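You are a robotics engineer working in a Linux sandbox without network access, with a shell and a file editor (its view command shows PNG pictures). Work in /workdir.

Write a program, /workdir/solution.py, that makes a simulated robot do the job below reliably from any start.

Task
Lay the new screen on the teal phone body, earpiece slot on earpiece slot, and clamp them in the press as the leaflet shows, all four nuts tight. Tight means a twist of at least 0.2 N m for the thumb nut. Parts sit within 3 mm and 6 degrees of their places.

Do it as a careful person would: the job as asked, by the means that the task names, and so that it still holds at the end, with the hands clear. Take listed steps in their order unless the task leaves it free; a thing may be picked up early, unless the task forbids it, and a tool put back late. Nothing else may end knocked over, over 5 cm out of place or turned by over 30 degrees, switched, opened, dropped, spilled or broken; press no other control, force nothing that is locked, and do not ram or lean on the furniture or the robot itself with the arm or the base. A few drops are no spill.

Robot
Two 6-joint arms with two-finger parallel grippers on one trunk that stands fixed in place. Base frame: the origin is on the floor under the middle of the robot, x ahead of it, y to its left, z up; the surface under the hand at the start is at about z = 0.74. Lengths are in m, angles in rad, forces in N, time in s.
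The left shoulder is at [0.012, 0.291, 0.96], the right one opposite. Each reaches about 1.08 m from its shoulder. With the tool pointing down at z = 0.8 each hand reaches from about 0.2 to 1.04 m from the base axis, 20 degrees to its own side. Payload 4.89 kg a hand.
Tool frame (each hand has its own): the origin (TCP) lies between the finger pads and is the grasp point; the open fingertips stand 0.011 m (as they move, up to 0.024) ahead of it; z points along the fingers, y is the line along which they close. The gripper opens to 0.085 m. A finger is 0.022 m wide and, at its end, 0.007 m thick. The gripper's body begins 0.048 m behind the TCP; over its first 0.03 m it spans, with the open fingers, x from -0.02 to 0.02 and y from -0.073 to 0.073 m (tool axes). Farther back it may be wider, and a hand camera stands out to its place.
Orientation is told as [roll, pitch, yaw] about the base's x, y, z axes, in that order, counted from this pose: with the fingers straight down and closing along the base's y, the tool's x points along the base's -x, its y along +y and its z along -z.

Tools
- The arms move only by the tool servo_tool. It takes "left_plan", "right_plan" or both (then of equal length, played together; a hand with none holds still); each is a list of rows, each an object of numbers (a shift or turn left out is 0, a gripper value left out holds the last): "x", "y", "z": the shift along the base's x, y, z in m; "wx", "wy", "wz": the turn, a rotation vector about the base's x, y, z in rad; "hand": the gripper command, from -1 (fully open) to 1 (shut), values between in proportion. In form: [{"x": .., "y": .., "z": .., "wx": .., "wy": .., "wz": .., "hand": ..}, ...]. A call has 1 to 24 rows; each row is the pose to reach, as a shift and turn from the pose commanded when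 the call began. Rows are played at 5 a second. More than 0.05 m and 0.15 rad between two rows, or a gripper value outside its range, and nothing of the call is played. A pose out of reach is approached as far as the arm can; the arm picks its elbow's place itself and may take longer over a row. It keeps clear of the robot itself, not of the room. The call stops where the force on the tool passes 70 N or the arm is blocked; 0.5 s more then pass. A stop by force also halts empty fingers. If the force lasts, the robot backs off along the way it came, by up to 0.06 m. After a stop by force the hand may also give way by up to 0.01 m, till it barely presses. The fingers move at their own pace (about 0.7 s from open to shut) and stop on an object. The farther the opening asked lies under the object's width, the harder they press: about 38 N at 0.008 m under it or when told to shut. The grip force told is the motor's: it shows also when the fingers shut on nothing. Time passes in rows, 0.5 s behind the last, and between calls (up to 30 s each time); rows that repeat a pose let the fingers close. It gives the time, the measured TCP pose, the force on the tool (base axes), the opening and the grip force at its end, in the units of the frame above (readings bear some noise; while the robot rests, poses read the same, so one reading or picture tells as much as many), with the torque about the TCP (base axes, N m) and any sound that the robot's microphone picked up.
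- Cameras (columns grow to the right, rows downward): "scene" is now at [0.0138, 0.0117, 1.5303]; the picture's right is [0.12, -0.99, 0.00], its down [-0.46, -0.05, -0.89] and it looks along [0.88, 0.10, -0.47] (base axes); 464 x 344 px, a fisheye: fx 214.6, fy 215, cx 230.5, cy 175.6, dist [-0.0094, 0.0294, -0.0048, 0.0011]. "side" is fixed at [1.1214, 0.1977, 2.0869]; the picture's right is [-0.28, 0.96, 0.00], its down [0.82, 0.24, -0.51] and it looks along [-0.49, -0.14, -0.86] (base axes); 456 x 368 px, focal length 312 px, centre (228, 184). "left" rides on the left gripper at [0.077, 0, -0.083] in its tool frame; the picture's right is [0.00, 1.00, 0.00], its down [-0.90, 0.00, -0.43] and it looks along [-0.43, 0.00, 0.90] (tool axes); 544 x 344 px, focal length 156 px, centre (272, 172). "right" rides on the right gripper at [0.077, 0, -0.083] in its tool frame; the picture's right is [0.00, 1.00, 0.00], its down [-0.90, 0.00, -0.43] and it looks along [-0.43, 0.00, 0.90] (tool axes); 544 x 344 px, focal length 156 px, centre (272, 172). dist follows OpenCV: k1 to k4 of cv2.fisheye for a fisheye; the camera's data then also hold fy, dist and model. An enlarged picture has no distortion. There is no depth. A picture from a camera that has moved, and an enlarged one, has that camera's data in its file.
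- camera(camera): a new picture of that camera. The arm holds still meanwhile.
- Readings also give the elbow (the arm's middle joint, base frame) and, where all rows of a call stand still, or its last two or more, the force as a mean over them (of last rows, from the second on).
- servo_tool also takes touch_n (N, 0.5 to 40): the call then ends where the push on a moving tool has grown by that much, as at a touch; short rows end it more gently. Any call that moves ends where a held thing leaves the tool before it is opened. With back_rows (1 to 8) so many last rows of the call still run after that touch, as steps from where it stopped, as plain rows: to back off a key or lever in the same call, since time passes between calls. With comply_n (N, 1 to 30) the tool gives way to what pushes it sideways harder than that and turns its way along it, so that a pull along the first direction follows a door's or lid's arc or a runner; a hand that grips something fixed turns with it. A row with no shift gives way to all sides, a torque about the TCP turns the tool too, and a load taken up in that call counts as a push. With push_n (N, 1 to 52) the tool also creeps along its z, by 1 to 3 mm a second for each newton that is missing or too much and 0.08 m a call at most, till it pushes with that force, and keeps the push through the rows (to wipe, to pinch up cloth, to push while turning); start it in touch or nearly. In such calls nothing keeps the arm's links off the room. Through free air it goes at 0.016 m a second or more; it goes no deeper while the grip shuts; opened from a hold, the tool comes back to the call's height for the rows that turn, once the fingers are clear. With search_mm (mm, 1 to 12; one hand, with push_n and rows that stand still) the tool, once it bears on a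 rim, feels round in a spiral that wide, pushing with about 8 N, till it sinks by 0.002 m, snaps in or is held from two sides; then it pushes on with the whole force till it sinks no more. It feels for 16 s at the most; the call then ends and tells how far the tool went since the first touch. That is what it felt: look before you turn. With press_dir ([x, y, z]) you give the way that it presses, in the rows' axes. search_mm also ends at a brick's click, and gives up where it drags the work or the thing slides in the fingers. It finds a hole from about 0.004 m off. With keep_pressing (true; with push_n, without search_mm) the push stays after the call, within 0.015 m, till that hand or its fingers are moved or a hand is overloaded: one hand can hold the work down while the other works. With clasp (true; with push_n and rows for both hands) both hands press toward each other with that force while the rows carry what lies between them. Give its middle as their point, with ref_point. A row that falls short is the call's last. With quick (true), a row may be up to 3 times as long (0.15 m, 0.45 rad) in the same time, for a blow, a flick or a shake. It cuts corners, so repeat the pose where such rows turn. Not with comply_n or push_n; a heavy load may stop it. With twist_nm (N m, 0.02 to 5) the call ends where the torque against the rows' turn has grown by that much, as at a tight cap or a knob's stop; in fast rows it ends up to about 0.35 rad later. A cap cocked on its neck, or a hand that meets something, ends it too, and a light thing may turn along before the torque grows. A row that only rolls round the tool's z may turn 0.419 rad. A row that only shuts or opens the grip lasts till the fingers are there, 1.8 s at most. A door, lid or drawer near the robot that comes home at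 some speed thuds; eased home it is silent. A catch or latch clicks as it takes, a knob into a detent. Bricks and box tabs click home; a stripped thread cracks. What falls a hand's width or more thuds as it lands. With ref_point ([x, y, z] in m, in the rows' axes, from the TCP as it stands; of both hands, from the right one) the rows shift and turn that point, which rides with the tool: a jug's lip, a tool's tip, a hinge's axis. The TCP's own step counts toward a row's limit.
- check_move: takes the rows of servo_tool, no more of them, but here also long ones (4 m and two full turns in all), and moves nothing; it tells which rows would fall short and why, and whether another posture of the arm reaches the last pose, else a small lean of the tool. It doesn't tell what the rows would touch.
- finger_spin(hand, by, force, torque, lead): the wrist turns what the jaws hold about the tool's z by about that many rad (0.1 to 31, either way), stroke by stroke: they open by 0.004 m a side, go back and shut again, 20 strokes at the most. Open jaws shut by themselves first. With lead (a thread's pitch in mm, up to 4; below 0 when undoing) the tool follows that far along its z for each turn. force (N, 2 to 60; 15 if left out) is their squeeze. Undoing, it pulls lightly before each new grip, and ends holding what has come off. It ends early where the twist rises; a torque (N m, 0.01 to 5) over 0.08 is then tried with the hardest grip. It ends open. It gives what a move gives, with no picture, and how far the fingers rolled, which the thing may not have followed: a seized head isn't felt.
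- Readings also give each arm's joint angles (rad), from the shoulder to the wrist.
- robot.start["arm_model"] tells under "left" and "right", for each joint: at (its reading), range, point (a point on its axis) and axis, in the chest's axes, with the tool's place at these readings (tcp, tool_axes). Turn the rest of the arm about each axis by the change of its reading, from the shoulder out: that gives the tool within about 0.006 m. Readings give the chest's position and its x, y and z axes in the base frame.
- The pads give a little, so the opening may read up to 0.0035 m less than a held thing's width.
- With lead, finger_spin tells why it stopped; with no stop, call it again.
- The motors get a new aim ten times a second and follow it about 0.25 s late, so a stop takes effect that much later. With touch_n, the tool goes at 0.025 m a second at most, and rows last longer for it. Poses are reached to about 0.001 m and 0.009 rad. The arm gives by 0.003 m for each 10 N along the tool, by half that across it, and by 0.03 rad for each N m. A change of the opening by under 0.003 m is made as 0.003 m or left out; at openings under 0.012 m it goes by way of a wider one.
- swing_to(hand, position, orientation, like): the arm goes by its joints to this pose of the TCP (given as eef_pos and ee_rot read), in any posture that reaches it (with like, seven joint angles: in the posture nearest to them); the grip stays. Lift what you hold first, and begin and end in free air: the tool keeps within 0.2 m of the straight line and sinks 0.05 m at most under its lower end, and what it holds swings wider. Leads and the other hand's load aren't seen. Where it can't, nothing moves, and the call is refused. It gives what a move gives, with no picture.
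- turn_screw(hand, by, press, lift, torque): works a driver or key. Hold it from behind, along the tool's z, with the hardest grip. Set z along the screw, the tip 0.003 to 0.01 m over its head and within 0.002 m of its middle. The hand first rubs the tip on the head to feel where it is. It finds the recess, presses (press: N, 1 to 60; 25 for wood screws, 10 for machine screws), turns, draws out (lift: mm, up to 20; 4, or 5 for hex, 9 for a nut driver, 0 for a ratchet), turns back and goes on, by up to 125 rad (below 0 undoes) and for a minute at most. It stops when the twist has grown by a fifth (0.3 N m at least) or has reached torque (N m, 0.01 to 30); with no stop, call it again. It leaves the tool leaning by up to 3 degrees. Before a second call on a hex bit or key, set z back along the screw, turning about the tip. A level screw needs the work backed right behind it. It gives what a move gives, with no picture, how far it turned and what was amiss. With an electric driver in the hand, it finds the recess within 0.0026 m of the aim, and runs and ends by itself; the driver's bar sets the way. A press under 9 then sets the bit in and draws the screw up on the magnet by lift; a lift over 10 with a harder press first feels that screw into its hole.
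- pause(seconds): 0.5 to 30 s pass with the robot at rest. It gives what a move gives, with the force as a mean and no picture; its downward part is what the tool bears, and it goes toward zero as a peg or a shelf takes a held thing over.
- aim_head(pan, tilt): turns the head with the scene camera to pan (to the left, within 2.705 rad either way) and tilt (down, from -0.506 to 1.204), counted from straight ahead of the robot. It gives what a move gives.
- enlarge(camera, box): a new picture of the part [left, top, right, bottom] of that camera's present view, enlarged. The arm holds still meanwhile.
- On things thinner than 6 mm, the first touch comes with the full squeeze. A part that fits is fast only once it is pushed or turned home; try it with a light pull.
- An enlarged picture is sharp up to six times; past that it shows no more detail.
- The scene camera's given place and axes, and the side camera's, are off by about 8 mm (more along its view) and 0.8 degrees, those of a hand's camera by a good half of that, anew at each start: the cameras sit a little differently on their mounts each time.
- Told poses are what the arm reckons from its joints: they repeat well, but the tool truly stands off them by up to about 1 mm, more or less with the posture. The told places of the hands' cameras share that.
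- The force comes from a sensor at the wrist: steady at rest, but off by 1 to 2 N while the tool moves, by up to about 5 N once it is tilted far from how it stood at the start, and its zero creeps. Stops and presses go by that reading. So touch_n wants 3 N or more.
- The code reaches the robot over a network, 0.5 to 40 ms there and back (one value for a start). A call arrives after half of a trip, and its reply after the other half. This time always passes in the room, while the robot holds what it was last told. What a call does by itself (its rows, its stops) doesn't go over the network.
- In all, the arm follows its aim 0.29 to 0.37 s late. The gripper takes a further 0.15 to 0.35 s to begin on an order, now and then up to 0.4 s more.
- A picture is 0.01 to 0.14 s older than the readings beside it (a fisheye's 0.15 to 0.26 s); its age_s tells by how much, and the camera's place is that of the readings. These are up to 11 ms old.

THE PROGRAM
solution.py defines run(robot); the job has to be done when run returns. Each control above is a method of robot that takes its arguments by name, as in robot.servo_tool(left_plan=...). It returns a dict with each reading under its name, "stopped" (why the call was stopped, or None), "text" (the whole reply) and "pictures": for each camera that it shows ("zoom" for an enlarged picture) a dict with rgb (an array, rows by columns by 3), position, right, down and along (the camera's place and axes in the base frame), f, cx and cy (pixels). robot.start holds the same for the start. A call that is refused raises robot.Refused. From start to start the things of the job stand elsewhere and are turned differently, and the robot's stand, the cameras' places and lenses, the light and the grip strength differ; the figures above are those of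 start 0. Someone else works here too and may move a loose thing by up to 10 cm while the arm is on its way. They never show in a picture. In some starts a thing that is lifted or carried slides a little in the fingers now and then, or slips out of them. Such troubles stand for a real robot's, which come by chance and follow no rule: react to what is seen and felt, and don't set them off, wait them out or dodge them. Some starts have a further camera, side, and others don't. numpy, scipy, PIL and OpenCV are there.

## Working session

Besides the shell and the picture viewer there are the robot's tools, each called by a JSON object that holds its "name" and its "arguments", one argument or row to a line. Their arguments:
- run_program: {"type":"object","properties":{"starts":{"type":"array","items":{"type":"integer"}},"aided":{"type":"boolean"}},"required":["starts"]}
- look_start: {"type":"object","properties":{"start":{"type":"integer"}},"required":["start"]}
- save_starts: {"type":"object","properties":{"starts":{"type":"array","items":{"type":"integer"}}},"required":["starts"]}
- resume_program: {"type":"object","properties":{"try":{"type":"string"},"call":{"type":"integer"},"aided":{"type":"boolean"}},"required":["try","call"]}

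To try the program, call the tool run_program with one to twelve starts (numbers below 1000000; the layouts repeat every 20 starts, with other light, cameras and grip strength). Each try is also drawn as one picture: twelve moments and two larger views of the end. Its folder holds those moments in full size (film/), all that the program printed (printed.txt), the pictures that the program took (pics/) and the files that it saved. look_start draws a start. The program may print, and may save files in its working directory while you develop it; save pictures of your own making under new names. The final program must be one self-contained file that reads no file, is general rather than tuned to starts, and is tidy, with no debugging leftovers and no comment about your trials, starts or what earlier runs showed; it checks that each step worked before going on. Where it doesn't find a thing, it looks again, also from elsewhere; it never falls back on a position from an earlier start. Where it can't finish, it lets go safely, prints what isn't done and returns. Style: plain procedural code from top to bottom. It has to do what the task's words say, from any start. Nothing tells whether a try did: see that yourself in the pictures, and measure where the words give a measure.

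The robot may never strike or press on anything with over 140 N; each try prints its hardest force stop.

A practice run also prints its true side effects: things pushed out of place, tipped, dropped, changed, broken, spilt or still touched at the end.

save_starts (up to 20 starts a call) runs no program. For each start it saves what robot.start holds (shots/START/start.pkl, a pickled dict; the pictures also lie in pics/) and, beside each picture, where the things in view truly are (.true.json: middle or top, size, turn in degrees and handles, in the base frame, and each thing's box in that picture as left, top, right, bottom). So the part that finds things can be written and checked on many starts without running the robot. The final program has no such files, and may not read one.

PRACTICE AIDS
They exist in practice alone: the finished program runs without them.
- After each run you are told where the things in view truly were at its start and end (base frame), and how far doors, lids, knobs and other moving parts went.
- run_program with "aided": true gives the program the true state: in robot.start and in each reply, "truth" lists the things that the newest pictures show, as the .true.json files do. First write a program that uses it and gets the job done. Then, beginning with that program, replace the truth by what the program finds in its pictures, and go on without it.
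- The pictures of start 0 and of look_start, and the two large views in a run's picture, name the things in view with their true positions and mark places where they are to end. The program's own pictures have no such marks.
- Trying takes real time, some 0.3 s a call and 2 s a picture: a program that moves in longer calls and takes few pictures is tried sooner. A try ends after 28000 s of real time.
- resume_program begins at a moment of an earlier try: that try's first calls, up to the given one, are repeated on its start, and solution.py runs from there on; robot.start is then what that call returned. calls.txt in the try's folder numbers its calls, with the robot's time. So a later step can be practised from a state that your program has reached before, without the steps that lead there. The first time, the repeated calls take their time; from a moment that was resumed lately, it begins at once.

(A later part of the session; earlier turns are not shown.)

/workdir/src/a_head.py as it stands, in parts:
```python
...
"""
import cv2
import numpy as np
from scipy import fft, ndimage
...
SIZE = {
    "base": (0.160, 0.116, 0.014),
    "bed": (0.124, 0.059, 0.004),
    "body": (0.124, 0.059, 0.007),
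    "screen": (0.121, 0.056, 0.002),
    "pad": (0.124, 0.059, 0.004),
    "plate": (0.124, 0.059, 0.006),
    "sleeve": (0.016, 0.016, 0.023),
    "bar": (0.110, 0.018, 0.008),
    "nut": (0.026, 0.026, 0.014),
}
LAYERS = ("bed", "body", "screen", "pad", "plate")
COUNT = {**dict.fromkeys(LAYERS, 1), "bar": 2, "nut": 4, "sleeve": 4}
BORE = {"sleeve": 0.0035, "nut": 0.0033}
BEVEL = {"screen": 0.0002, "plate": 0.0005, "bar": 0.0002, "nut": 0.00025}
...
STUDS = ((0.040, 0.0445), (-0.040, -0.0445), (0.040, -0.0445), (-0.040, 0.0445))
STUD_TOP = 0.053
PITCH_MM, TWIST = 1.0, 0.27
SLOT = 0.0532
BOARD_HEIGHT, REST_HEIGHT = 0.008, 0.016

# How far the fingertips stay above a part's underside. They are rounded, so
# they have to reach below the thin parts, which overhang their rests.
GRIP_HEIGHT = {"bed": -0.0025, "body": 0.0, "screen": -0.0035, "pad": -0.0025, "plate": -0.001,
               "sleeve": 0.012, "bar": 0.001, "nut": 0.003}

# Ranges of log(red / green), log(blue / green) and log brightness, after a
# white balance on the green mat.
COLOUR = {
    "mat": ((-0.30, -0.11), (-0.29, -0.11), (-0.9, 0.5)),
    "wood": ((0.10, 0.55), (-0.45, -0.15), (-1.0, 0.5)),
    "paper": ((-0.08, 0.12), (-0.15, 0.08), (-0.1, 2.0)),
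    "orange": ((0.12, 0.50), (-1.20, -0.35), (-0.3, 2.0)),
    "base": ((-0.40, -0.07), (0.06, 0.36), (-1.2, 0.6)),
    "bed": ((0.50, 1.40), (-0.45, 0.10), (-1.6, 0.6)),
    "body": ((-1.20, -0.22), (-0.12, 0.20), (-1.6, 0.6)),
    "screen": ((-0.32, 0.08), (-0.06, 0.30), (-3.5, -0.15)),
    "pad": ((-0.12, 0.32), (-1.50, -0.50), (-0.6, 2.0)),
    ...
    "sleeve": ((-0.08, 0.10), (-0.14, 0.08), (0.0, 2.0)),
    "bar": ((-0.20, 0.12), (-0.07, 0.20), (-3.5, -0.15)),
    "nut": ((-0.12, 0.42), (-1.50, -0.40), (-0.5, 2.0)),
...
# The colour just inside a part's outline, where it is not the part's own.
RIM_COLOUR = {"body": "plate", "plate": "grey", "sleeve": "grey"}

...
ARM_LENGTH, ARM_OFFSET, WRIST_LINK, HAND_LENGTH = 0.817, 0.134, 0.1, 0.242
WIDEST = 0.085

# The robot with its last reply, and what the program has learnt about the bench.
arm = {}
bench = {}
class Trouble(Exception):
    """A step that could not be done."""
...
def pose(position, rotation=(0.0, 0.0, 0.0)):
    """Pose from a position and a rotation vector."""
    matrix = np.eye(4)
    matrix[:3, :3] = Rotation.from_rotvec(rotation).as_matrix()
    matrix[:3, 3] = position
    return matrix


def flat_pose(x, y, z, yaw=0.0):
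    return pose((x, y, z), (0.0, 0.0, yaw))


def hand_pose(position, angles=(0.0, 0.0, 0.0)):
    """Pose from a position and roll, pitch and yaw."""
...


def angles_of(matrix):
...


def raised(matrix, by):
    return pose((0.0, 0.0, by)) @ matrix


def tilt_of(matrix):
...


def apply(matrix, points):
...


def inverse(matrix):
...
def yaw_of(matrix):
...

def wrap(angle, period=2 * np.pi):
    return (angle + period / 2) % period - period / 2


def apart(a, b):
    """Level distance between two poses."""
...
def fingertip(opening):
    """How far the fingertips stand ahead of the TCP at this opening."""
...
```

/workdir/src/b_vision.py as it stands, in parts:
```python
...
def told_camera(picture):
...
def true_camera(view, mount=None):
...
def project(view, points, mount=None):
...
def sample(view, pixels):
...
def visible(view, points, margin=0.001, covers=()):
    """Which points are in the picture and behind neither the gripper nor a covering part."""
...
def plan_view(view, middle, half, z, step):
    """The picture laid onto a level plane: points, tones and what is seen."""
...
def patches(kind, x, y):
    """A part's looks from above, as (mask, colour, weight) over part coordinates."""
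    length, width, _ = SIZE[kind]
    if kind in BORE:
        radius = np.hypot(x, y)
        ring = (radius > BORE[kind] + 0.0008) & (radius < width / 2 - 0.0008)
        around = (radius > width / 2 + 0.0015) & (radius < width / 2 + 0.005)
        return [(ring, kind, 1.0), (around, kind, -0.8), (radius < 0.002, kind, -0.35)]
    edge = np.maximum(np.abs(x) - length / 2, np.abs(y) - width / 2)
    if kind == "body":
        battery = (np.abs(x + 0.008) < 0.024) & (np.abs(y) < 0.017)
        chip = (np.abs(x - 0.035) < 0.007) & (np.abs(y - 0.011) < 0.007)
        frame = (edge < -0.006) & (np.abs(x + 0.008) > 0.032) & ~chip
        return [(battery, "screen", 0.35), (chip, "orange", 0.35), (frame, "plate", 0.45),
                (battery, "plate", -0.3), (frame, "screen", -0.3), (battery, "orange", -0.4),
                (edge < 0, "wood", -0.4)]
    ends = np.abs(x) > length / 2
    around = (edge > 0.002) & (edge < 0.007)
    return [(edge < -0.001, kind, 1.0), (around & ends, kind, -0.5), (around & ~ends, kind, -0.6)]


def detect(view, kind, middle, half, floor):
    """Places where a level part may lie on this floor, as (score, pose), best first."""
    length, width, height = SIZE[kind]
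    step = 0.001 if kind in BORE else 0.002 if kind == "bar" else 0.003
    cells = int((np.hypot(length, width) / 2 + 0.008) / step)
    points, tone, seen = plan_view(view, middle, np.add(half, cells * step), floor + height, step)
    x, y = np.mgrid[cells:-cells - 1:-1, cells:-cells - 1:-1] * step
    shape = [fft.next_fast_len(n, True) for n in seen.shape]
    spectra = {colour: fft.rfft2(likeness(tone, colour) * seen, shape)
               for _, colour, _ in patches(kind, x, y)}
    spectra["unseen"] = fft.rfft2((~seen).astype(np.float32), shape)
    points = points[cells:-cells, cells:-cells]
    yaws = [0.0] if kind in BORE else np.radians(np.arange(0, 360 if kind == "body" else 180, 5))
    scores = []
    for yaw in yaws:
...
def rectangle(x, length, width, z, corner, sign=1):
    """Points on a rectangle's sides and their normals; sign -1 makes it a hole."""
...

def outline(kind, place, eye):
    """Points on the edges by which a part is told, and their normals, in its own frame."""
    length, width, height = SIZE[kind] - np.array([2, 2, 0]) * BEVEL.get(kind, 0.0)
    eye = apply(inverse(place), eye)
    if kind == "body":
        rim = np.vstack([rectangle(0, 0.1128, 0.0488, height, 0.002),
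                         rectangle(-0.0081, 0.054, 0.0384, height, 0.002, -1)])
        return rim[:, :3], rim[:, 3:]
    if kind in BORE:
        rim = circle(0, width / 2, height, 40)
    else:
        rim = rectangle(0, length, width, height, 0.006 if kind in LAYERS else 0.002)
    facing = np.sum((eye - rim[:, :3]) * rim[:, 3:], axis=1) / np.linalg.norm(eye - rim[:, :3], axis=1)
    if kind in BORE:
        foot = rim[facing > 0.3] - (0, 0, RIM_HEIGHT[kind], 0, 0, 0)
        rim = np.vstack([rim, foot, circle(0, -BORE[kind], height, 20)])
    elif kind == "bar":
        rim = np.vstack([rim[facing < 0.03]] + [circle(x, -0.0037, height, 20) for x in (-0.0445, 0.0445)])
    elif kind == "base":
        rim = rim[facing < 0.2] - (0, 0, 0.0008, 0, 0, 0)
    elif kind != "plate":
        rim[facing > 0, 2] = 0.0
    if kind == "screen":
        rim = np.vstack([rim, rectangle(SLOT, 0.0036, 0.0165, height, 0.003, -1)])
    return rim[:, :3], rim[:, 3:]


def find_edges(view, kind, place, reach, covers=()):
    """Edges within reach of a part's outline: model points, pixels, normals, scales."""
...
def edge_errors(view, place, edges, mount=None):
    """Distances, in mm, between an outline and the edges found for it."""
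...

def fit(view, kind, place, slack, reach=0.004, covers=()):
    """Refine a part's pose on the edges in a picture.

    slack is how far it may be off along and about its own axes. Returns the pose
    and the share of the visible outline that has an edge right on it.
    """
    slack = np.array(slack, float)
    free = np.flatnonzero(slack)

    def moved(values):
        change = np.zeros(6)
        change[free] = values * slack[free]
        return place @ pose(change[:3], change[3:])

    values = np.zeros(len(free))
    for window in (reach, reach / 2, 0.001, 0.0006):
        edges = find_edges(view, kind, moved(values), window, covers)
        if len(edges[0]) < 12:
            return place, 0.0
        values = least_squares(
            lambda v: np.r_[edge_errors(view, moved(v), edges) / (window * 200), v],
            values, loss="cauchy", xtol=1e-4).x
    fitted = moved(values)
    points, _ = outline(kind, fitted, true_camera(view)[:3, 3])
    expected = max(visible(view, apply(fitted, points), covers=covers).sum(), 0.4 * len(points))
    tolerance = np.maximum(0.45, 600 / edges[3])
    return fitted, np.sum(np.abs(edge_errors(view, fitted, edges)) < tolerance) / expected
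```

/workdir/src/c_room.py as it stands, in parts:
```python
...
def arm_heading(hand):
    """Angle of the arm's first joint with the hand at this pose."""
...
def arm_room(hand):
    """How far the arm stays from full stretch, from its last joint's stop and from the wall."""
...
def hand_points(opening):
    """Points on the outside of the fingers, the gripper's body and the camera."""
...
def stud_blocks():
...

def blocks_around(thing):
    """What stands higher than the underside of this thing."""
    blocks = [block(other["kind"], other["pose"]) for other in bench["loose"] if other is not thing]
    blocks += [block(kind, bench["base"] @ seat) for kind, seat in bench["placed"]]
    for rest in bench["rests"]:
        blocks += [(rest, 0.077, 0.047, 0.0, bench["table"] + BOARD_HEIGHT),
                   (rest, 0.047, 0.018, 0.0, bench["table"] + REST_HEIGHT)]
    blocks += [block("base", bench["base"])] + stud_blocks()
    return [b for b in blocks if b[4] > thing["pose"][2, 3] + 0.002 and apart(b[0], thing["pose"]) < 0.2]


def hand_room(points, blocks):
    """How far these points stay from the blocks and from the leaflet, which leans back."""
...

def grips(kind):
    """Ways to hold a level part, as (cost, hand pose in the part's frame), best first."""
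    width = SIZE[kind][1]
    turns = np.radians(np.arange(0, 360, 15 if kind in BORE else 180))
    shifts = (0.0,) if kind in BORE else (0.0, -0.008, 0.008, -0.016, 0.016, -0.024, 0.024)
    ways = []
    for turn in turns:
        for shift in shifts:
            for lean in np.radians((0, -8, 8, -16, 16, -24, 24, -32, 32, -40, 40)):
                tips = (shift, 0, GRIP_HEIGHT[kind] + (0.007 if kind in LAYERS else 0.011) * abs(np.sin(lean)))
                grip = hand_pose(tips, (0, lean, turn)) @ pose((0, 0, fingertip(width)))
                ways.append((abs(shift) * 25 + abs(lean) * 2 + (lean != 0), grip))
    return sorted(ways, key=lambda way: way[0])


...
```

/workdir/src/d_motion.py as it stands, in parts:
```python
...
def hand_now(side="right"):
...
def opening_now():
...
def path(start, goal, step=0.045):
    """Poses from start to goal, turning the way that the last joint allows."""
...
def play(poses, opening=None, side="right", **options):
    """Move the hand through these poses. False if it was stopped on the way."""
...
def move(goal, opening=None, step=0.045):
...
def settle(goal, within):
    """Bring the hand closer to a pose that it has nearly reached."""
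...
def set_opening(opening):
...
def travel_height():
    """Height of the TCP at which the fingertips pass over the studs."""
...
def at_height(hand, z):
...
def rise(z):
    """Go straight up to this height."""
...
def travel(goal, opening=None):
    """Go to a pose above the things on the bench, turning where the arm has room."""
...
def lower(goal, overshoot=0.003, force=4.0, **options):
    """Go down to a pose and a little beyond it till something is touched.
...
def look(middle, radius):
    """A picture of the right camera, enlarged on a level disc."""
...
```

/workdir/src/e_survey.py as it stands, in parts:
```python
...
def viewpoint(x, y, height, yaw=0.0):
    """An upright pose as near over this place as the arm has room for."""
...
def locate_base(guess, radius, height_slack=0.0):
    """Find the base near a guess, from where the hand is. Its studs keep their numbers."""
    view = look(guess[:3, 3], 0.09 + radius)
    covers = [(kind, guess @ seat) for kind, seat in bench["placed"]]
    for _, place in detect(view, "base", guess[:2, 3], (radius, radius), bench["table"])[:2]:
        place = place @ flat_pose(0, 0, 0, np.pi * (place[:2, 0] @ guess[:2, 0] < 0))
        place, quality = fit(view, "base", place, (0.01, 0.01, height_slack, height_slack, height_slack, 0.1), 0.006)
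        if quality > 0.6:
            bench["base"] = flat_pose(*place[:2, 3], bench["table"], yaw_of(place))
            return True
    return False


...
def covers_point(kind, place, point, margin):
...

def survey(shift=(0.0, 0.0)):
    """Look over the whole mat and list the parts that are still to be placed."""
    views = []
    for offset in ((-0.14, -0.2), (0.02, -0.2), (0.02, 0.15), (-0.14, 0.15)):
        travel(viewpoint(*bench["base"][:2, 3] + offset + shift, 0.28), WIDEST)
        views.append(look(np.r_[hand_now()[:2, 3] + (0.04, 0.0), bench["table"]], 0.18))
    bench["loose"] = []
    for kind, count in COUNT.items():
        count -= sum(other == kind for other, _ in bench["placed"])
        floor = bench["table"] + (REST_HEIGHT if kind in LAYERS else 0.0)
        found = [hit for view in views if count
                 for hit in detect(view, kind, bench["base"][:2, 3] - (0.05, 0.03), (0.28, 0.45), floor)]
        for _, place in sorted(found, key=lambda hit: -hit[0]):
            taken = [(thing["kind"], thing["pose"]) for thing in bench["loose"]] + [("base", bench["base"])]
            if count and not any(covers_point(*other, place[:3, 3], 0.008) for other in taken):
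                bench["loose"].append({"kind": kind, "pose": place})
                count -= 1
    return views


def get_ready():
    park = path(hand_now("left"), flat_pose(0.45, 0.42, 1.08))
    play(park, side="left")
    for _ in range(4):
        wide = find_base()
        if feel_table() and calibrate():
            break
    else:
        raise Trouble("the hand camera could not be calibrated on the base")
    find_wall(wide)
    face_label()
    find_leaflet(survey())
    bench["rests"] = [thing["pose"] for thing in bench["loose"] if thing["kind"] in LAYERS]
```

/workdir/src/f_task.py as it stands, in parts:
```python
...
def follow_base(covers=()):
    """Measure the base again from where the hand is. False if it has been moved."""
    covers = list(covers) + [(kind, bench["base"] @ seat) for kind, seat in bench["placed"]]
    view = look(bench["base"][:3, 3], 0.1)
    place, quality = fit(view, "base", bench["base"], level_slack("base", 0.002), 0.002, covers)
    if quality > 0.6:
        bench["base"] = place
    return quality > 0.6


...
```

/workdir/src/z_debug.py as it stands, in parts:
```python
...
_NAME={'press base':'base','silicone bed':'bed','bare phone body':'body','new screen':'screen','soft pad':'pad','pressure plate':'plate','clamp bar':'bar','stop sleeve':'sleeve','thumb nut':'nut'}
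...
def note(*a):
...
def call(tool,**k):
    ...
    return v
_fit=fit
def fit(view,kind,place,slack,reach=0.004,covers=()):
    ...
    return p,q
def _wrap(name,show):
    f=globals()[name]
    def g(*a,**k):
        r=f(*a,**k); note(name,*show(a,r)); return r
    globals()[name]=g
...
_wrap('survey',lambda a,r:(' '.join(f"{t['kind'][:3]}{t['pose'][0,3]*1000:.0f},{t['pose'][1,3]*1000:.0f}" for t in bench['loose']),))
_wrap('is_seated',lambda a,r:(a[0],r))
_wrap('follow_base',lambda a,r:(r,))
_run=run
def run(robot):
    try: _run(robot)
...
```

View /workdir/m1.png

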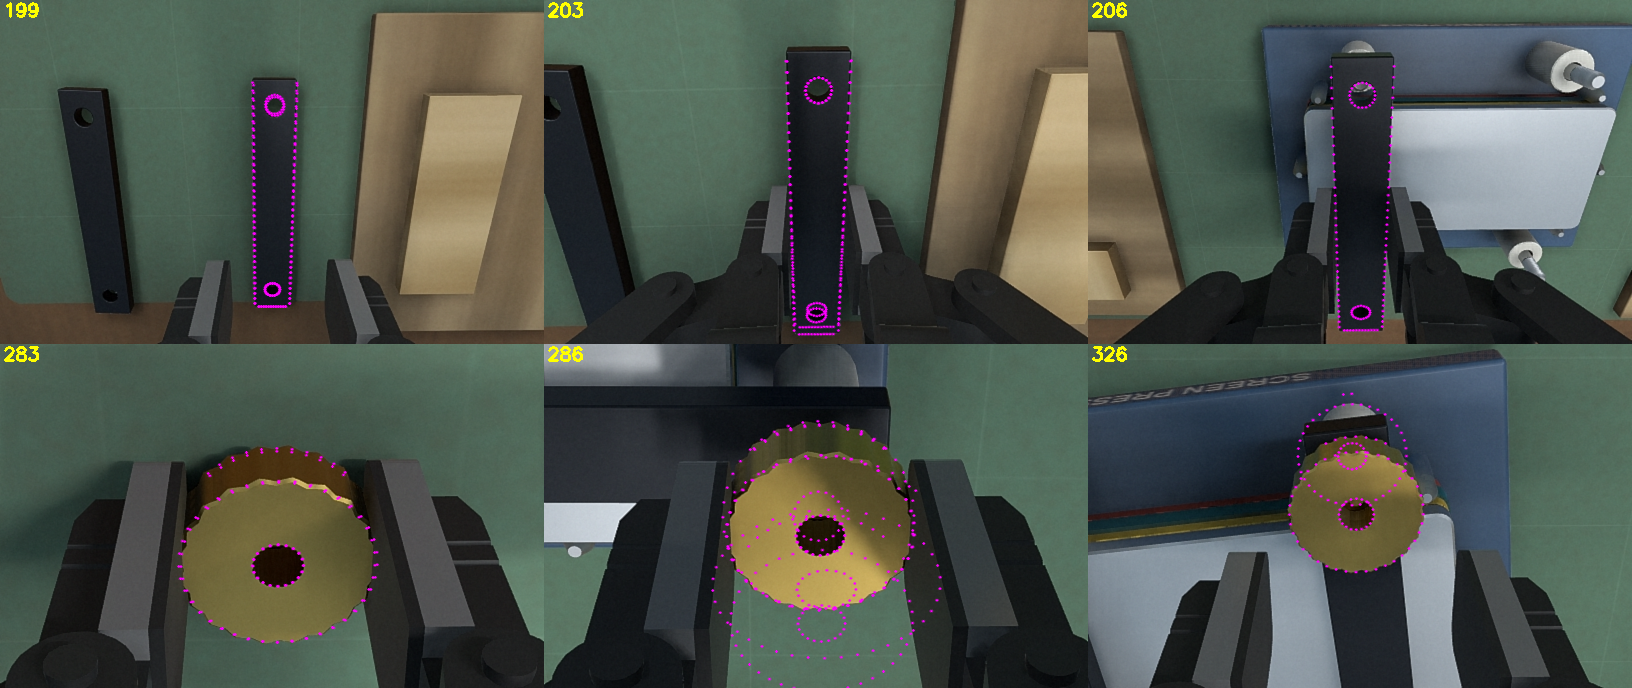

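```bash
cd /workdir; cp -r src src_v1; python3 - <<'E'
p='src/a_head.py'; s=open(p).read()
s=s.replace('''import cv2
import numpy as np''','''from itertools import product

import cv2
import numpy as np''')
s=s.replace('''    "sleeve": (0.016, 0.016, 0.023),
''','''    "sleeve": (0.016, 0.016, 0.023),
    "lying sleeve": (0.023, 0.016, 0.016),
''')
s=s.replace('''PITCH_MM, TWIST = 1.0, 0.27
''','''PITCH_MM = 1.0
''')
s=s.replace('''BOARD_HEIGHT, REST_HEIGHT = 0.008, 0.016
''','''BOARD_HEIGHT, REST_HEIGHT = 0.008, 0.016

# The leaflet's steps: the places of each part on the base, as x, y, z and yaw.
SEATS = {
    "bed": [(0.0, 0.0, 0.014, 0.0)],
    "body": [(0.0, 0.0, 0.018, 0.0)],
    "screen": [(0.0, 0.0, 0.0243, 0.0)],
    "pad": [(0.0, 0.0, 0.0263, 0.0)],
    "plate": [(0.0, 0.0, 0.0303, 0.0)],
    "sleeve": [(x, y, 0.014, 0.0) for x, y in STUDS],
    "bar": [(x, 0.0, 0.037, np.pi / 2) for x, _ in STUDS[:2]],
    "nut": [(x, y, 0.045, 0.0) for x, y in STUDS],
}
STACK_TOP = 0.037

# The twist that a nut is tightened to, and the least that counts as tight (N m).
TWIST_WANTED, TWIST_NEEDED = 0.32, 0.24
''')
s=s.replace('''COUNT = {**dict.fromkeys(LAYERS, 1), "bar": 2, "nut": 4, "sleeve": 4}
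''','''''')
s=s.replace('''"sleeve": 0.012, "bar": 0.001,''','''"sleeve": 0.012, "lying sleeve": 0.001, "bar": 0.001,''')
s=s.replace('''    "bar": ((-0.20''','''    "lying sleeve": ((-0.08, 0.10), (-0.14, 0.08), (-0.6, 2.0)),
    "bar": ((-0.20''')
s=s.replace('''"sleeve": "grey"}''','''"sleeve": "grey", "lying sleeve": "grey"}''')
open(p,'w').write(s)

p='src/b_vision.py'; s=open(p).read()
s=s.replace('''    step = 0.001 if kind in BORE else 0.002 if kind == "bar" else 0.003
''','''    step = 0.001 if kind in BORE else 0.002 if width < 0.03 else 0.003
''')
s=s.replace('''    points, tone, seen = plan_view(view, middle, np.add(half, cells * step), floor + height, step)
''','''    height *= 0.5 if kind == "lying sleeve" else 1.0
    points, tone, seen = plan_view(view, middle, np.add(half, cells * step), floor + height, step)
''')
s=s.replace('''def outline(kind, place, eye):''','''def lying_outline(eye):
    """The edges of a sleeve that lies on its side, as seen from this point."""
    length, radius = SIZE["lying sleeve"][0], SIZE["lying sleeve"][1] / 2
    toward = np.arctan2(eye[1], eye[2] - radius)
    rim = []
    for side, share in product((-1, 1), np.linspace(-0.4, 0.4, 12)):
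        flank = toward + side * np.pi / 2
        end = toward + 1.5 * share + np.pi * (side * eye[0] > length / 2)
        rim += [(share * length, radius * np.sin(flank), radius * (1 + np.cos(flank)), 0, side, 0),
                (side * length / 2, radius * np.sin(end), radius * (1 + np.cos(end)), side, 0, 0)]
    return np.array(rim)


def outline(kind, place, eye):''')
s=s.replace('''    if kind == "body":
        rim = np.vstack([rectangle(0, 0.1128''','''    if kind == "lying sleeve":
        return np.hsplit(lying_outline(eye), 2)
    if kind == "body":
        rim = np.vstack([rectangle(0, 0.1128''')
s=s.replace('''        return rim[:, :3], rim[:, 3:]
    if kind in BORE:''','''        return np.hsplit(rim, 2)
    if kind in BORE:''')
s=s.replace('''    return rim[:, :3], rim[:, 3:]
''','''    return np.hsplit(rim, 2)
''')
a=s.index('def fit(')
s=s[:a]+'''def fit(views, kind, place, slack, reach=0.004, covers=()):
    """Refine a part's pose on the edges in one or more pictures.

    slack is how far it may be off along and about its own axes. Returns the pose
    and the share of the visible outline that has an edge right on it.
    """
    slack = np.array(slack, float)
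    free = np.flatnonzero(slack)

    def moved(values):
        change = np.zeros(6)
        change[free] = values * slack[free]
        return place @ pose(change[:3], change[3:])

    def errors(values):
        return np.concatenate([edge_errors(view, moved(values), edge) for view, edge in zip(views, edges)])

    values = np.zeros(len(free))
    for window in (reach, reach / 2, 0.001, 0.0006):
        edges = [find_edges(view, kind, moved(values), window, covers) for view in views]
        scales = np.concatenate([edge[3] for edge in edges])
        if len(scales) < 12:
            return place, 0.0
        values = least_squares(lambda v: np.r_[errors(v) / (window * 200), v], values, loss="cauchy", xtol=1e-4).x
    fitted, expected = moved(values), 0
    for view in views:
        points, _ = outline(kind, fitted, true_camera(view)[:3, 3])
        expected += max(visible(view, apply(fitted, points), covers=covers).sum(), 0.4 * len(points))
    return fitted, np.sum(np.abs(errors(values)) < np.maximum(0.45, 600 / scales)) / expected
'''
open(p,'w').write(s)

p='src/e_survey.py'; s=open(p).read()
s=s.replace('fit(view, "base"','fit([view], "base"')
s=s.replace('''    covers = [(kind, guess @ seat) for kind, seat in bench["placed"]]
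''','')
a=s.index('def survey('); b=s.index('def get_ready')
s=s[:a]+'''def shapes_of(kind):
    return ("sleeve", "lying sleeve") if "sleeve" in kind else (kind,)


def free_seats(kind):
    """The places of this kind of part that are still empty, in the base's frame."""
    seats = [flat_pose(*seat) for seat in SEATS[kind]]
    return [seat for seat in seats
            if not any(other == kind and apart(seat, taken) < 0.01 for other, taken in bench["placed"])]


def candidates(view, kind):
    """What looks like a loose part of this kind, as (score, pose).

    A part on the press or on its side has been dropped, and so ranks lower.
    """
    found, middle = [], bench["base"][:2, 3]
    for rank, shape in enumerate(shapes_of(kind)):
        floor = bench["table"] + (REST_HEIGHT if kind in LAYERS else 0.0)
        hits = detect(view, shape, middle - (0.05, 0.03), (0.28, 0.45), floor)
        hits = [hit for hit in hits if not covers_point("base", bench["base"], hit[1][:3, 3], 0.0)]
        for height in (SIZE["base"][2], STACK_TOP):
            hits += [(score - 0.25, place)
                     for score, place in detect(view, shape, middle, (0.085, 0.085), bench["table"] + height)]
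        found += [(score - 0.25 * rank - 0.5 * apart(place, bench["base"]), place) for score, place in hits]
    eye = true_camera(view)[:3, 3]
    for other, seat in bench["placed"]:
        top = apply(bench["base"] @ seat, (0, 0, SIZE[other][2])) - eye
        found = [(score, place) for score, place in found if other != kind or 0.008 < np.linalg.norm(
            np.cross(apply(place, (0, 0, SIZE[kind][2])) - eye, top / np.linalg.norm(top)))]
    return found


def survey(shift=(0.0, 0.0)):
    """Look over the whole mat and list the parts that are still to be placed."""
    views = []
    for offset in ((-0.14, -0.2), (0.02, -0.2), (0.02, 0.15), (-0.14, 0.15), (0.05, 0.0)):
        travel(viewpoint(*bench["base"][:2, 3] + offset + shift, 0.28), WIDEST)
        views.append(look(np.r_[hand_now()[:2, 3] + (0.04, 0.0), bench["table"]], 0.18))
    bench["loose"] = []
    for kind in LAYERS + ("bar", "nut", "sleeve"):
        count = len(free_seats(kind))
        found = [hit for view in views if count for hit in candidates(view, kind)]
        for _, place in sorted(found, key=lambda hit: -hit[0]):
            taken = [(thing["kind"], thing["pose"]) for thing in bench["loose"]]
            taken += [("nut", spot) for other, spot in bench["mistaken"] if other == kind]
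            if count and not any(covers_point(*other, place[:3, 3], 0.008) for other in taken):
                bench["loose"].append({"kind": kind, "pose": place})
                count -= 1
    return views


'''+s[b:]
open(p,'w').write(s)

p='src/c_room.py'; s=open(p).read()
s=s.replace('''    length, width, height = SIZE[kind]
    return place, length / 2, width / 2, width / 2 if kind in BORE else 0.0, place[2, 3] + height
''','''    length, width, height = SIZE[kind]
    top = place[2, 3] + np.abs(place[2, :3]) @ (length / 2, width / 2, height)
    return level(place), length / 2, width / 2, width / 2 if kind in BORE else 0.0, top
''')
s=s.replace('''def blocks_around(thing):
    """What stands higher than the underside of this thing."""''','''def blocks_around(thing, place):
    """What stands higher than the underside of this thing, when it is at this place."""''')
s=s.replace('''b[4] > thing["pose"][2, 3] + 0.002 and apart(b[0], thing["pose"]) < 0.2]''','''b[4] > place[2, 3] + 0.002 and apart(b[0], place) < 0.2]''')
a=s.index('def grips(')
s=s[:a]+'''LEANS = np.radians((0, -8, 8, -16, 16, -24, 24, -32, 32, -40, 40, -48, 48))


def fingers_at(x, z, lean, turn, opening):
    """The hand in a part's frame, with the lowest corner of its fingertips at height z."""
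    return hand_pose((x, 0, z + 0.009 * abs(np.sin(lean))), (0, lean, turn)) @ pose((0, 0, fingertip(opening)))


def grips(kind):
    """Ways to hold a part, as (cost, hand pose in the part's frame), best first."""
    turns = np.radians(np.arange(0, 360, 15 if kind in BORE else 180))
    shifts = (0.0, -0.008, 0.008, -0.016, 0.016, -0.024, 0.024) if SIZE[kind][0] > 0.1 else (0.0,)
    ways = [(abs(shift) * 25 + abs(lean) * 2 + (lean != 0),
             fingers_at(shift, GRIP_HEIGHT[kind], lean, turn, SIZE[kind][1]))
            for turn, shift, lean in product(turns, shifts, LEANS)]
    return sorted(ways, key=lambda way: way[0])


def crowding(hand, opening, blocks):
    """A cost for the hand at this pose, and above it: infinite where it doesn't fit."""
    if tilt_of(hand) > 0.9 or apply(hand, (-0.1, 0, 0.065))[2] < bench["table"] + 0.02:
        return np.inf
    reach = min(arm_room(hand), arm_room(at_height(hand, travel_height() + 0.01)))
    if reach < 0:
        return np.inf
    room = hand_room(apply(hand, hand_points(opening)), blocks)
    if room < 0.001:
        return np.inf
    turn = abs(wrap(yaw_of(hand) - arm_heading(hand)))
    return 200 * max(0.007 - room, 0) + 40 * max(0.01 - reach, 0) + 0.03 * turn


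def opening_for(kind):
    return SIZE[kind][1] + (0.012 if kind in LAYERS else 0.008)


def poses_like(kind, place):
    """The poses in which a part looks the same as in this one."""
    step = 30 if kind in BORE else 360 if kind in ("body", "screen") else 180
    return [place @ flat_pose(0, 0, 0, turn) for turn in np.radians(np.arange(0, 360, step))]


def grip_frame(thing):
    """A thing's pose, rolled level about its lower side, so that the fingers close level."""
    place = thing["pose"]
    roll, pitch, yaw = angles_of(place)
    middle = apply(place, (0, 0, SIZE[thing["kind"]][2] / 2))
    frame = hand_pose(middle, (0, 0 if thing["kind"] in BORE else pitch, yaw))
    return frame @ pose((0, 0, -SIZE[thing["kind"]][2] / 2 - abs(np.sin(roll)) * SIZE[thing["kind"]][1] / 2))


def goal_cost(thing, goal, grip):
    """A cost for letting go at a goal. In the press, the camera should be over the base."""
    kind, hand = thing["kind"], goal @ grip
    if not covers_point("base", bench["base"], goal[:3, 3], 0.0):
        return crowding(hand, opening_for(kind), blocks_around(thing, goal))
    eye = apply(inverse(bench["base"]) @ hand, arm["camera"][:3, 3])
    overhang = np.max(np.abs(eye[:2]) - np.array(SIZE["base"][:2]) / 2, initial=0.0)
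    return crowding(hand, SIZE[kind][1] + 0.008, stud_blocks() if kind in LAYERS else []) + 5 * min(overhang, 0.06)


def plan_grip(thing, goals, upright):
    """The best grip on a thing that also brings it to one of the goals: (grip, goal) or None."""
    kind, frame = thing["kind"], grip_frame(thing)
    blocks = blocks_around(thing, thing["pose"])
    best, lowest = None, np.inf
    for cost, grip in grips(kind):
        if cost >= lowest or upright and tilt_of(grip) > 0.01:
            continue
        cost += crowding(frame @ grip, opening_for(kind), blocks)
        for goal in goals if cost < lowest else ():
            total = cost + goal_cost(thing, goal, grip)
            if total < lowest:
                best, lowest = (grip, goal), total
    return best
'''
s=s.replace('''LEANS = np.radians((0, -8, 8, -16, 16, -24, 24, -32, 32, -40, 40, -48, 48))


''','')
open(p,'w').write(s)
p='src/a_head.py'; s=open(p).read()
s=s.replace('''WIDEST = 0.085
''','''WIDEST = 0.085
LEANS = np.radians((0, -8, 8, -16, 16, -24, 24, -32, 32, -40, 40, -48, 48))
''')
s=s.replace('''def wrap(angle''','''def level(matrix):
    return flat_pose(*matrix[:3, 3], yaw_of(matrix))


def wrap(angle''')
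open(p,'w').write(s)
E
cat > src/f_locate.py <<'E'


# --------------------------------------------------------- finding one part

def level_slack(kind, along):
    return along, along, 0.0, 0.0, 0.0, 0.0 if kind in BORE else 0.1


def look_at(kind, place, margin):
    return look(apply(place, (0, 0, SIZE[kind][2] / 2)), SIZE[kind][0] / 2 + margin)


def placed_parts():
    return [(kind, bench["base"] @ seat) for kind, seat in bench["placed"]]


def follow_base(covers=()):
    """Measure the base again from where the hand is. False if it has been moved."""
    view = look(bench["base"][:3, 3], 0.1)
    place, quality = fit([view], "base", bench["base"], level_slack("base", 0.003), 0.003,
                         list(covers) + placed_parts())
    if quality > 0.6:
        bench["base"] = place
    return quality > 0.6


def refind_base():
    for height in (0.16, 0.25):
        travel(viewpoint(*bench["base"][:2, 3] - (0.03, 0.0), height))
        if locate_base(bench["base"], 0.12):
            return
    raise Trouble("the press base is lost from sight")


def earpiece_first(views, place):
    """The screen's pose with its x toward the light earpiece slot."""
    x, y = np.meshgrid(SLOT + np.arange(-0.007, 0.0071, 0.001), np.linspace(-0.005, 0.005, 5))
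    ends, contrasts = poses_like("pad", place), []
    for end in ends:
        strip = apply(end, np.stack([x, y, 0 * x + SIZE["screen"][2]], axis=-1))
        light = np.mean([sample(view, project(view, strip)) for view in views], axis=(0, 1, 3))
        contrasts.append(np.max(light[4:-4] - np.maximum(light[:-8], light[8:])))
    return ends[np.argmax(contrasts)]


def sightings(views, kind, guess):
    """Level poses near a guess on which two pictures agree, nearest first."""
    eyes = [true_camera(view)[:3, 3] for view in views]
    top = np.array([0, 0, SIZE[kind][2] * (0.5 if kind == "lying sleeve" else 1.0)])
    hits = [detect(view, kind, guess[:2, 3], (0.04, 0.04), guess[2, 3])[:3] for view in views]
    found = []
    for (_, first), (_, second) in product(*hits):
        rays = np.column_stack([first[:3, 3] + top - eyes[0], eyes[1] - second[:3, 3] - top])
        shares = np.linalg.lstsq(rays, eyes[1] - eyes[0], rcond=None)[0]
        point = eyes[0] + shares[0] * rays[:, 0] - top
        miss = np.linalg.norm(rays @ shares - eyes[1] + eyes[0])
        if miss < 0.008 and -0.015 < point[2] - bench["table"] < 0.08:
            found.append(flat_pose(*point, yaw_of(first)))
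    return sorted(found, key=lambda place: apart(place, guess))


def fit_askew(views, kind, place):
    """Fit a part that may lie at any height and tilt."""
    slack = 0.008, 0.008, 0.008, 0.3 * (kind != "lying sleeve"), 0.3, 0.0 if kind in BORE else 0.1
    best, quality = place, 0.0
    for tilt in product((0.0, -0.3, 0.3), (0.0, -0.25, 0.25), (0.0,)):
        if quality < 0.8:
            tried = fit(views, kind, place @ pose((0, 0, 0), np.multiply(tilt, slack[3:]) / 0.3), slack, 0.005)
            best, quality = max((best, quality), tried, key=lambda result: result[1])
    if kind == "screen":
        return fit(views, kind, earpiece_first(views, best), slack, 0.002)
    return best, quality


def laid_level(views, kind, place):
    """The pose of a part that lies level, at the height of the table or a rest if it is on one."""
    if tilt_of(place) > (0.05 if SIZE[kind][1] > 0.03 else 0.12) or abs(place[2, 0]) * SIZE[kind][0] > 0.004:
        return place
    place = level(place)
    for height in (0.0, BOARD_HEIGHT, REST_HEIGHT):
        if abs(bench["table"] + height - place[2, 3]) < 0.0025 and not on_press(place):
            place = at_height(place, bench["table"] + height)
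    return fit(views, kind, place, level_slack(kind, 0.003), 0.002)[0]


def on_press(place):
    return covers_point("base", bench["base"], place[:3, 3], 0.0)


def locate(thing):
    """Look at a thing from two sides and see exactly how it lies. False if it isn't there."""
    guess, views = thing["pose"], []
    hand = viewpoint(*guess[:2, 3] + (0.02, -0.04), 0.14)
    for hand in (hand, viewpoint(*hand[:2, 3] + (0.0, 0.08), 0.14)):
        travel(hand, WIDEST)
        views.append(look_at(thing["kind"], guess, 0.04))
    if on_press(guess) and not follow_base([(thing["kind"], guess)]):
        refind_base()
    kind, (place, quality) = thing["kind"], fit_askew(views, thing["kind"], guess)
    for shape in shapes_of(kind) if quality < 0.88 else ():
        for seen in sightings(views, shape, guess):
            seen, better = fit_askew(views, shape, seen)
            if better > quality + 0.03 and not is_placed(shape, seen):
                kind, place, quality = shape, seen, better
    found = quality > 0.68 and not is_placed(kind, place) and place[2, 3] > bench["table"] - 0.004
    if found:
        thing.update(kind=kind, pose=laid_level(views, kind, place))
    note("locate", kind, found, quality, np.degrees(angles_of(place)).round(), (place[:3, 3] * 1000).round(1), truth_near(kind, place))
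    return found


def is_placed(kind, place):
    return any(other == kind and np.linalg.norm(seat[:3, 3] - place[:3, 3]) < 0.008
               for other, seat in placed_parts())


def seat_under(thing, lowest, highest):
    """The free seat that a thing is in, within these heights above it, or None."""
    for seat in free_seats(thing["kind"]) if thing["kind"] in SEATS else ():
        for place in poses_like(thing["kind"], bench["base"] @ seat):
            off = inverse(place) @ thing["pose"]
            straight = thing["kind"] in BORE or abs(yaw_of(off)) < 0.07 and tilt_of(off) < 0.04
            if straight and np.linalg.norm(off[:2, 3]) < 0.0028 and lowest < off[2, 3] < highest:
                return seat
    return None
E
git mv 2>/dev/null; mv src/f_task.py src/old_task.txt
cat > src/g_handle.py <<'E'


# ---------------------------------------------------------- moving one part

def free_rests(thing):
    """Poses for a thing on the wooden rests that are empty by now; a lying sleeve stands there."""
    kind = thing["kind"].replace("lying ", "")
    others = [other["pose"][:3, 3] for other in bench["loose"] if other is not thing]
    goals = [goal for rest in bench["rests"] if not any(covers_point("bed", rest, other, 0.012) for other in others)
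             for goal in poses_like(kind if kind in BORE else "pad", rest)
             if crowding(goal @ grips(kind)[0][1], 0.03, []) < np.inf]
    if kind == thing["kind"]:
        return goals
    return [goal @ pose((0, 0, 0.0128), (0, pitch, 0)) @ pose((0, 0, -SIZE[kind][1] / 2))
            for goal in goals for pitch in np.radians((-80, 80))]


def choose_grip(thing):
    """A grip on a thing and where to bring it: (grip, goal), or None if the hand has no room.

    A thing that lies askew, or that only a leaning hand can reach, first goes to an empty rest.
    """
    kind, goals = thing["kind"], []
    if kind in SEATS and tilt_of(thing["pose"]) < 0.01:
        goals = poses_like(kind, bench["base"] @ free_seats(kind)[0])
    plan = plan_grip(thing, goals, True) or plan_grip(thing, free_rests(thing), False)
    return plan or (plan_grip(thing, goals, False) if kind in LAYERS else None)


def plan_drag(thing):
    """A press on a thing's top, and a shift that takes it to where the fingers fit round it."""
    kind, place = thing["kind"], thing["pose"]
    blocks = blocks_around(thing, place)
    presses = [place @ fingers_at(0, SIZE[kind][2], lean, turn, 0.0)
               for lean, turn in product(LEANS, np.radians(np.arange(0, 360, 15)))]
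    press = min(presses, key=lambda hand: crowding(hand, 0.0, blocks) + 2 * tilt_of(hand))
    rim = apply(place, rectangle(0, *SIZE[kind][:2], 0.0, 0.001)[:, :3])
    for distance, turn in product((0.02, 0.04, 0.07, 0.1), np.radians((0, 30, -30, 60, -60, 90, -90, 135, -135, 180))):
        turn += np.arctan2(*(bench["base"][:2, 3] - (0.1, 0.0) - place[:2, 3])[::-1])
        shift = pose(distance * np.array([np.cos(turn), np.sin(turn), 0.0]))
        swept = np.vstack([rim + share * shift[:3, 3] for share in np.linspace(0.2, 1, 9)])
        if (hand_room(swept, blocks) > min(0.003, hand_room(rim, blocks) - 0.001)
                and max(crowding(press, 0.0, blocks), crowding(shift @ press, 0.0, blocks)) < np.inf):
            thing["pose"] = shift @ place
            plan = choose_grip(thing)
            thing["pose"] = place
            if plan is not None:
                return press, shift
    return None


def drag(thing):
    plan = plan_drag(thing)
    if plan is None:
        raise Trouble(f"the hand has no room to take the {thing['kind']}")
    press, shift = plan
    note("drag", np.degrees(angles_of(press)).round(), shift[:2, 3])
    if travel(at_height(press, travel_height()), 0.0) and lower(press) < 0.005:
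        play(path(hand_now(), shift @ hand_now(), 0.005), push_n=8, press_dir=[0, 0, -1])
        thing["pose"] = shift @ thing["pose"]
    rise(travel_height())


def holding(kind):
    return -0.006 < opening_now() - SIZE[kind][1] < 0.003 and arm["reply"]["right_grasp_force"] > 4


def slide_slack(kind):
    return 0.005, 0.0005, 0.005, 0.0, 0.15, 0.0 if kind in BORE else 0.01


def pick(thing, grip, exactly):
    """Grip a thing and lift it. Returns how it is held, or None.

    That is its pose in the hand and, if it has to be known exactly, the pose that the
    camera alone gives for it.
    """
    kind, place = thing["kind"], grip_frame(thing)
    hand = place @ grip
    if not travel(at_height(hand, max(travel_height(), hand[2, 3] + 0.04)), opening_for(kind)):
        return None
    gap = lower(hand, overshoot=0.0)
    if gap > max(0.002, 0.001 - GRIP_HEIGHT[kind]):
        note("blocked", gap)
        return None
    if not arm["reply"]["stopped"]:
        settle(hand, 0.0009)
    set_opening(SIZE[kind][1] - 0.008)
    if not holding(kind):
        note("missed", kind)
        return None
    arm["taken at"] = hand_now()
    held = {"pose": inverse(hand_now()) @ place}
    if exactly:
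        place = flat_pose(*place[:3, 3], yaw_of(hand if kind in BORE else place))
        views = [look_at(kind, place, 0.012)]
        place, quality = fit(views, kind, place, level_slack(kind, 0.003), 0.003)
        if quality < 0.45:
            return None
        seen, _ = fit(views, kind, place, slide_slack(kind), 0.002)
        held = {"pose": inverse(hand_now()) @ place, "seen": inverse(hand_now()) @ seen}
    rise(max(travel_height() + 0.005, hand[2, 3] + 0.05))
    note("lifted", kind)
    return held


def follow_slide(kind, held):
    """Look at the held part, and update how it is held if it has slid in the fingers."""
    before = hand_now() @ held["seen"]
    view = look_at(kind, before, 0.014)
    now, quality = fit([view], kind, before, slide_slack(kind), 0.003)
    for x, z in ((0, -0.006), (-0.004, 0), (0.004, 0), (-0.008, 0), (0.008, 0)):
        if quality < 0.9:
            other, better = fit([view], kind, before @ pose((x, 0, z)), slide_slack(kind), 0.003)
            if better > quality + 0.07:
                now, quality = other, better
    points, _ = outline(kind, before, true_camera(view)[:3, 3])
    shift = np.linalg.norm(project(view, apply(now, points)) - project(view, apply(before, points)), axis=1)
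    shift = shift.mean() / view["f"] * np.linalg.norm(true_camera(view)[:3, 3] - now[:3, 3])
    note("slide", kind, quality, shift * 1000, (inverse(before) @ now)[:3, 3] * 1000, np.degrees(angles_of(inverse(before) @ now)[1]))
    if quality > 0.5 and shift > 0.0006:
        seen = inverse(hand_now()) @ now
        held.update(pose=seen @ inverse(held["seen"]) @ held["pose"], seen=seen)


def let_go(kind):
    """Open the fingers a little and take the hand up."""
    if opening_now() < opening_for(kind) - 0.003:
        set_opening(opening_for(kind))
    arm["taken at"] = None
    rise(travel_height() + 0.005)


def carry(thing, held, goal):
    """Bring the held thing over a goal. If it is lost on the way, note where."""
    hover = at_height(goal, bench["table"] + STUD_TOP + 0.022) @ inverse(held["pose"])
    arrived = holding(thing["kind"]) and travel(hover)
    if not holding(thing["kind"]):
        thing["pose"] = level(at_height(hand_now() @ held["pose"], bench["table"] + REST_HEIGHT))
        thing["lost"] = True
    return arrived and holding(thing["kind"])


def set_aside(thing, held, goal):
    if carry(thing, held, goal):
        lower(goal @ inverse(held["pose"]))
        thing["pose"] = goal
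        if thing["kind"] == "lying sleeve":
            thing.update(kind="sleeve", pose=flat_pose(*apply(goal, (0, 0, 0.008))[:2], bench["table"] + REST_HEIGHT))


def sink(kind, hand):
    """Lower the held part into the press, to this pose of the hand. True if it got there.

    The pins' cones guide a layer in. A part with a bore feels round for its stud.
    """
    if kind in LAYERS and kind != "screen":
        gap = lower(hand, overshoot=0.0, force=20, comply_n=1.5)
    else:
        gap = lower(hand, overshoot=0.003 if kind in ("bar", "nut") else 0.0)
    note("put", kind, gap)
    if gap > (0.0012 if kind == "nut" else 0.004) and kind not in LAYERS and holding(kind):
        call("servo_tool", right_plan=[{"z": 0.0}] * 3, push_n=6, search_mm=3)
        gap = hand_now()[2, 3] - hand[2, 3]
        note("search", gap, arm["reply"]["stopped"])
    return gap < (0.0012 if kind == "nut" else 0.002)


def put(thing, held, seat):
    """Bring the held thing down into its seat on the base, a nut onto the tip of its stud.

    Returns whether it is there and still held. If it won't go in, it is put back.
    """
    kind = thing["kind"]
    for _ in range(5):
        if not carry(thing, held, bench["base"] @ seat):
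            return False
        follow_slide(kind, held)
        if not follow_base([(kind, hand_now() @ held["pose"])]):
            refind_base()
            continue
        goal = bench["base"] @ seat
        settle(at_height(goal, bench["table"] + STUD_TOP + 0.005) @ inverse(held["pose"]), 0.0005)
        if kind in LAYERS:
            goal = raised(goal, -GRIP_HEIGHT[kind])
        if kind == "nut":
            goal = at_height(goal, bench["table"] + STUD_TOP - 0.002)
        hand = goal @ inverse(held["pose"])
        if kind == "sleeve":
            hand = at_height(hand, bench["table"] + STACK_TOP + fingertip(0.016) + 0.0015)
        arrived = sink(kind, hand)
        if holding(kind) and kind not in BORE:
            follow_slide(kind, held)
            off = inverse(goal) @ hand_now() @ held["pose"]
            note("off", off[:3, 3] * 1000, np.degrees(angles_of(off)))
            arrived &= np.linalg.norm(off[:3, 3]) < 0.0035 and tilt_of(off) < 0.04
        if arrived or not holding(kind):
            thing["pose"] = bench["base"] @ seat
            return holding(kind)
    set_aside(thing, held, thing["pose"])
    return False


# ------------------------------------------------------------------ the nuts

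def around_nut(x, y, yaw):
    """The hand round a nut on its stud, with the fingertips just over the bar."""
    return flat_pose(x, y, bench["table"] + SEATS["nut"][0][2] + 0.0035 + fingertip(0.025), yaw)


def turn_hand(by):
    move(hand_now() @ flat_pose(0, 0, 0, -by))


def tighten():
    """Give the nut between the fingers a last turn. Returns the greatest twist felt.

    The fingers first slip lightly round the knurl to where it is narrowest. A hard
    grip just past that place holds best, and can't cam the nut backward.
    """
    x, y = hand_now()[:2, 3]
    move(around_nut(x, y, arm_heading(hand_now()) + 0.6))
    zero = call("pause", seconds=1.0)["right_ft_torque"][2]
    set_opening(SIZE["nut"][1] - 0.005)
    widths = []
    for _ in range(10):
        turn_hand(0.08)
        widths.append((opening_now(), yaw_of(hand_now())))
    set_opening(opening_for("nut"))
    narrowest = min(widths)[0]
    yaw = [yaw for width, yaw in widths if width < narrowest + 0.0001][-1]
    move(around_nut(x, y, yaw - 0.04))
    set_opening(0.0)
    twists = [0.0]
    while holding("nut") and len(twists) < 16 and max(twists) < TWIST_WANTED and opening_now() < narrowest + 0.0015:
        turn_hand(0.05)
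        twists.append(arm["reply"]["right_ft_torque"][2] - zero)
    note("tighten", [round(w * 1000, 1) for w, _ in widths], np.round(twists, 2))
    set_opening(opening_for("nut"))
    return max(twists)


def screw_down():
    """Run the nut between the fingers down its stud. True once it is felt to be tight."""
    for strokes in (1,) + (3,) * 9:
        reply = call("finger_spin", hand="right", by=2.6 * strokes, torque=0.08, lead=PITCH_MM)
        note("spin", hand_now()[:3, 3], arm["reply"]["text"].split("head pan")[-1].replace("\n", " "))
        if opening_now() < SIZE["nut"][1] - 0.006:
            break
        stopped = reply["stopped"]
        move(around_nut(*hand_now()[:2, 3], yaw_of(hand_now())))
        if stopped and tighten() > TWIST_NEEDED:
            return True
    return False


def regrip_nut(thing):
    """Put the open fingers round a nut that is on its stud."""
    hand = around_nut(*thing["pose"][:2, 3], 0.0)
    return travel(at_height(hand, travel_height() + 0.005), opening_for("nut")) and lower(hand, 0.0) < 0.002


# ----------------------------------------------------------------- the job

def next_loose(kind):
    """The part of this kind to take next; the mat is looked over again if none is known."""
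    for shift in ((0.0, 0.0), (0.05, 0.06), (-0.06, -0.05), None):
        things = [thing for thing in bench["loose"] if thing["kind"] in shapes_of(kind)]
        if things:
            return min(things, key=lambda thing: (
                not on_press(thing["pose"]), len(things) > 1 and choose_grip(thing) is None,
                apart(thing["pose"], bench["base"])))
        if shift is not None:
            survey(shift)
            bench["mistaken"] = []
    raise Trouble(f"no {kind} was found")


def bring(thing):
    """Take a thing to its seat, or to where it can be taken better."""
    plan = choose_grip(thing)
    if plan is None:
        drag(thing)
        return
    kind, (grip, goal) = thing["kind"], plan
    note("plan", kind, np.degrees(angles_of(grip_frame(thing) @ grip)).round(), goal[:3, 3])
    held = pick(thing, grip, on_press(goal))
    if held is not None and not on_press(goal):
        set_aside(thing, held, goal)
    elif held is not None:
        goal = goal @ flat_pose(0, 0, 0, yaw_of(grip) if kind in BORE else 0.0)
        if put(thing, held, inverse(bench["base"]) @ goal) and kind == "nut":
            thing["tight"] = screw_down()
    let_go(kind)


def assemble(kind):
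    """Do one step of the leaflet. A part counts as placed once it is seen in its seat."""
    for _ in range(8 + 5 * len(SEATS[kind])):
        thing = next_loose(kind)
        fresh = thing.get("fresh", False)
        if thing.get("lost") or not locate(thing):
            if fresh and not thing.get("lost"):
                bench["mistaken"].append((kind, thing["pose"]))
            survey()
            for other in bench["loose"]:
                other["fresh"] = True
            continue
        thing["fresh"] = False
        seat = seat_under(thing, -0.002, 0.002)
        if seat is not None and (kind != "nut" or thing.get("tight")):
            bench["loose"] = [other for other in bench["loose"] if other is not thing]
            bench["placed"].append((kind, seat))
            note("PLACED", kind)
            if not free_seats(kind):
                return
        elif kind == "nut" and seat_under(thing, -0.002, 0.009) is not None:
            thing["tight"] = regrip_nut(thing) and screw_down()
            let_go(kind)
        else:
            bring(thing)
    raise Trouble(f"the {kind} is not in its place")


def put_back():
    """Set down whatever is still held where it was taken from."""
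    if arm["taken at"] is not None:
        travel(at_height(arm["taken at"], travel_height() + 0.005))
        lower(arm["taken at"])
        set_opening(min(opening_now() + 0.01, WIDEST))


def run(robot):
    arm.update({"robot": robot, "reply": robot.start, "taken at": None})
    arm["camera"] = inverse(hand_now()) @ told_camera(robot.start["pictures"]["right"])
    bench.update(table=0.74, mount=np.zeros(6), white=np.zeros(3), wall=-0.62, leaflet=([0.0], [2.0]),
                 loose=[], placed=[], rests=[], mistaken=[])
    try:
        get_ready()
        for kind in SEATS:
            assemble(kind)
        print("Done: the screen is clamped and all four nuts are tight.")
    except (Trouble, robot.Refused) as trouble:
        missing = ", ".join(kind for kind in SEATS if free_seats(kind))
        print(f"Not done: {trouble}. Still to be fitted: {missing}.")
        put_back()
    rise(bench["table"] + 0.2)
E
python3 - <<'E'
p='/workdir/src/z_debug.py'; s=open(p).read()
a=s.index('_fit=fit'); b=s.index('def _wrap')
s=s[:a]+'''def truth_near(kind,p):
    T=[t for t in _views[-1]['truth'] or [] if _NAME.get(t['name'])==kind.replace('lying ','')]
    if not T: return ''
    t=min(T,key=lambda t:np.linalg.norm(t['centre'][:2]-p[:2,3]))
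    return f"vs truth {((apply(p,(0,0,SIZE[kind][2]/2))-t['centre'])*1000).round(1)} tilt {t['tilt']}"
_fit=fit
def fit(views,kind,place,slack,reach=0.004,covers=()):
    p,q=_fit(views,kind,place,slack,reach,covers)
    _fits.append(dict(n=views[-1]['n'],ns=[v['n'] for v in views],kind=kind,guess=place,slack=slack,reach=reach,covers=covers,pose=p,q=q,mount=bench['mount'],white=bench['white']))
    d=inverse(place)@p
    note('fit',kind,f"q {q:.2f} d {(d[:3,3]*1000).round(2)} {np.degrees(angles_of(d)).round(1)}",truth_near(kind,p))
    return p,q
'''+s[b:]
s=s.replace("_wrap('is_seated',lambda a,r:(a[0],r))\n","")
s=s.replace("_run=run\n","#OPTIONS\n_run=run\n")
open(p,'w').write(s)
E
cat build.sh
```

```text
#!/bin/bash
cd /workdir
if [ "$1" = final ]; then cat src/[a-y]_*.py > solution.py; else cat src/[a-z]_*.py > solution.py; fi
python3 -m py_compile solution.py && wc -l solution.py
```

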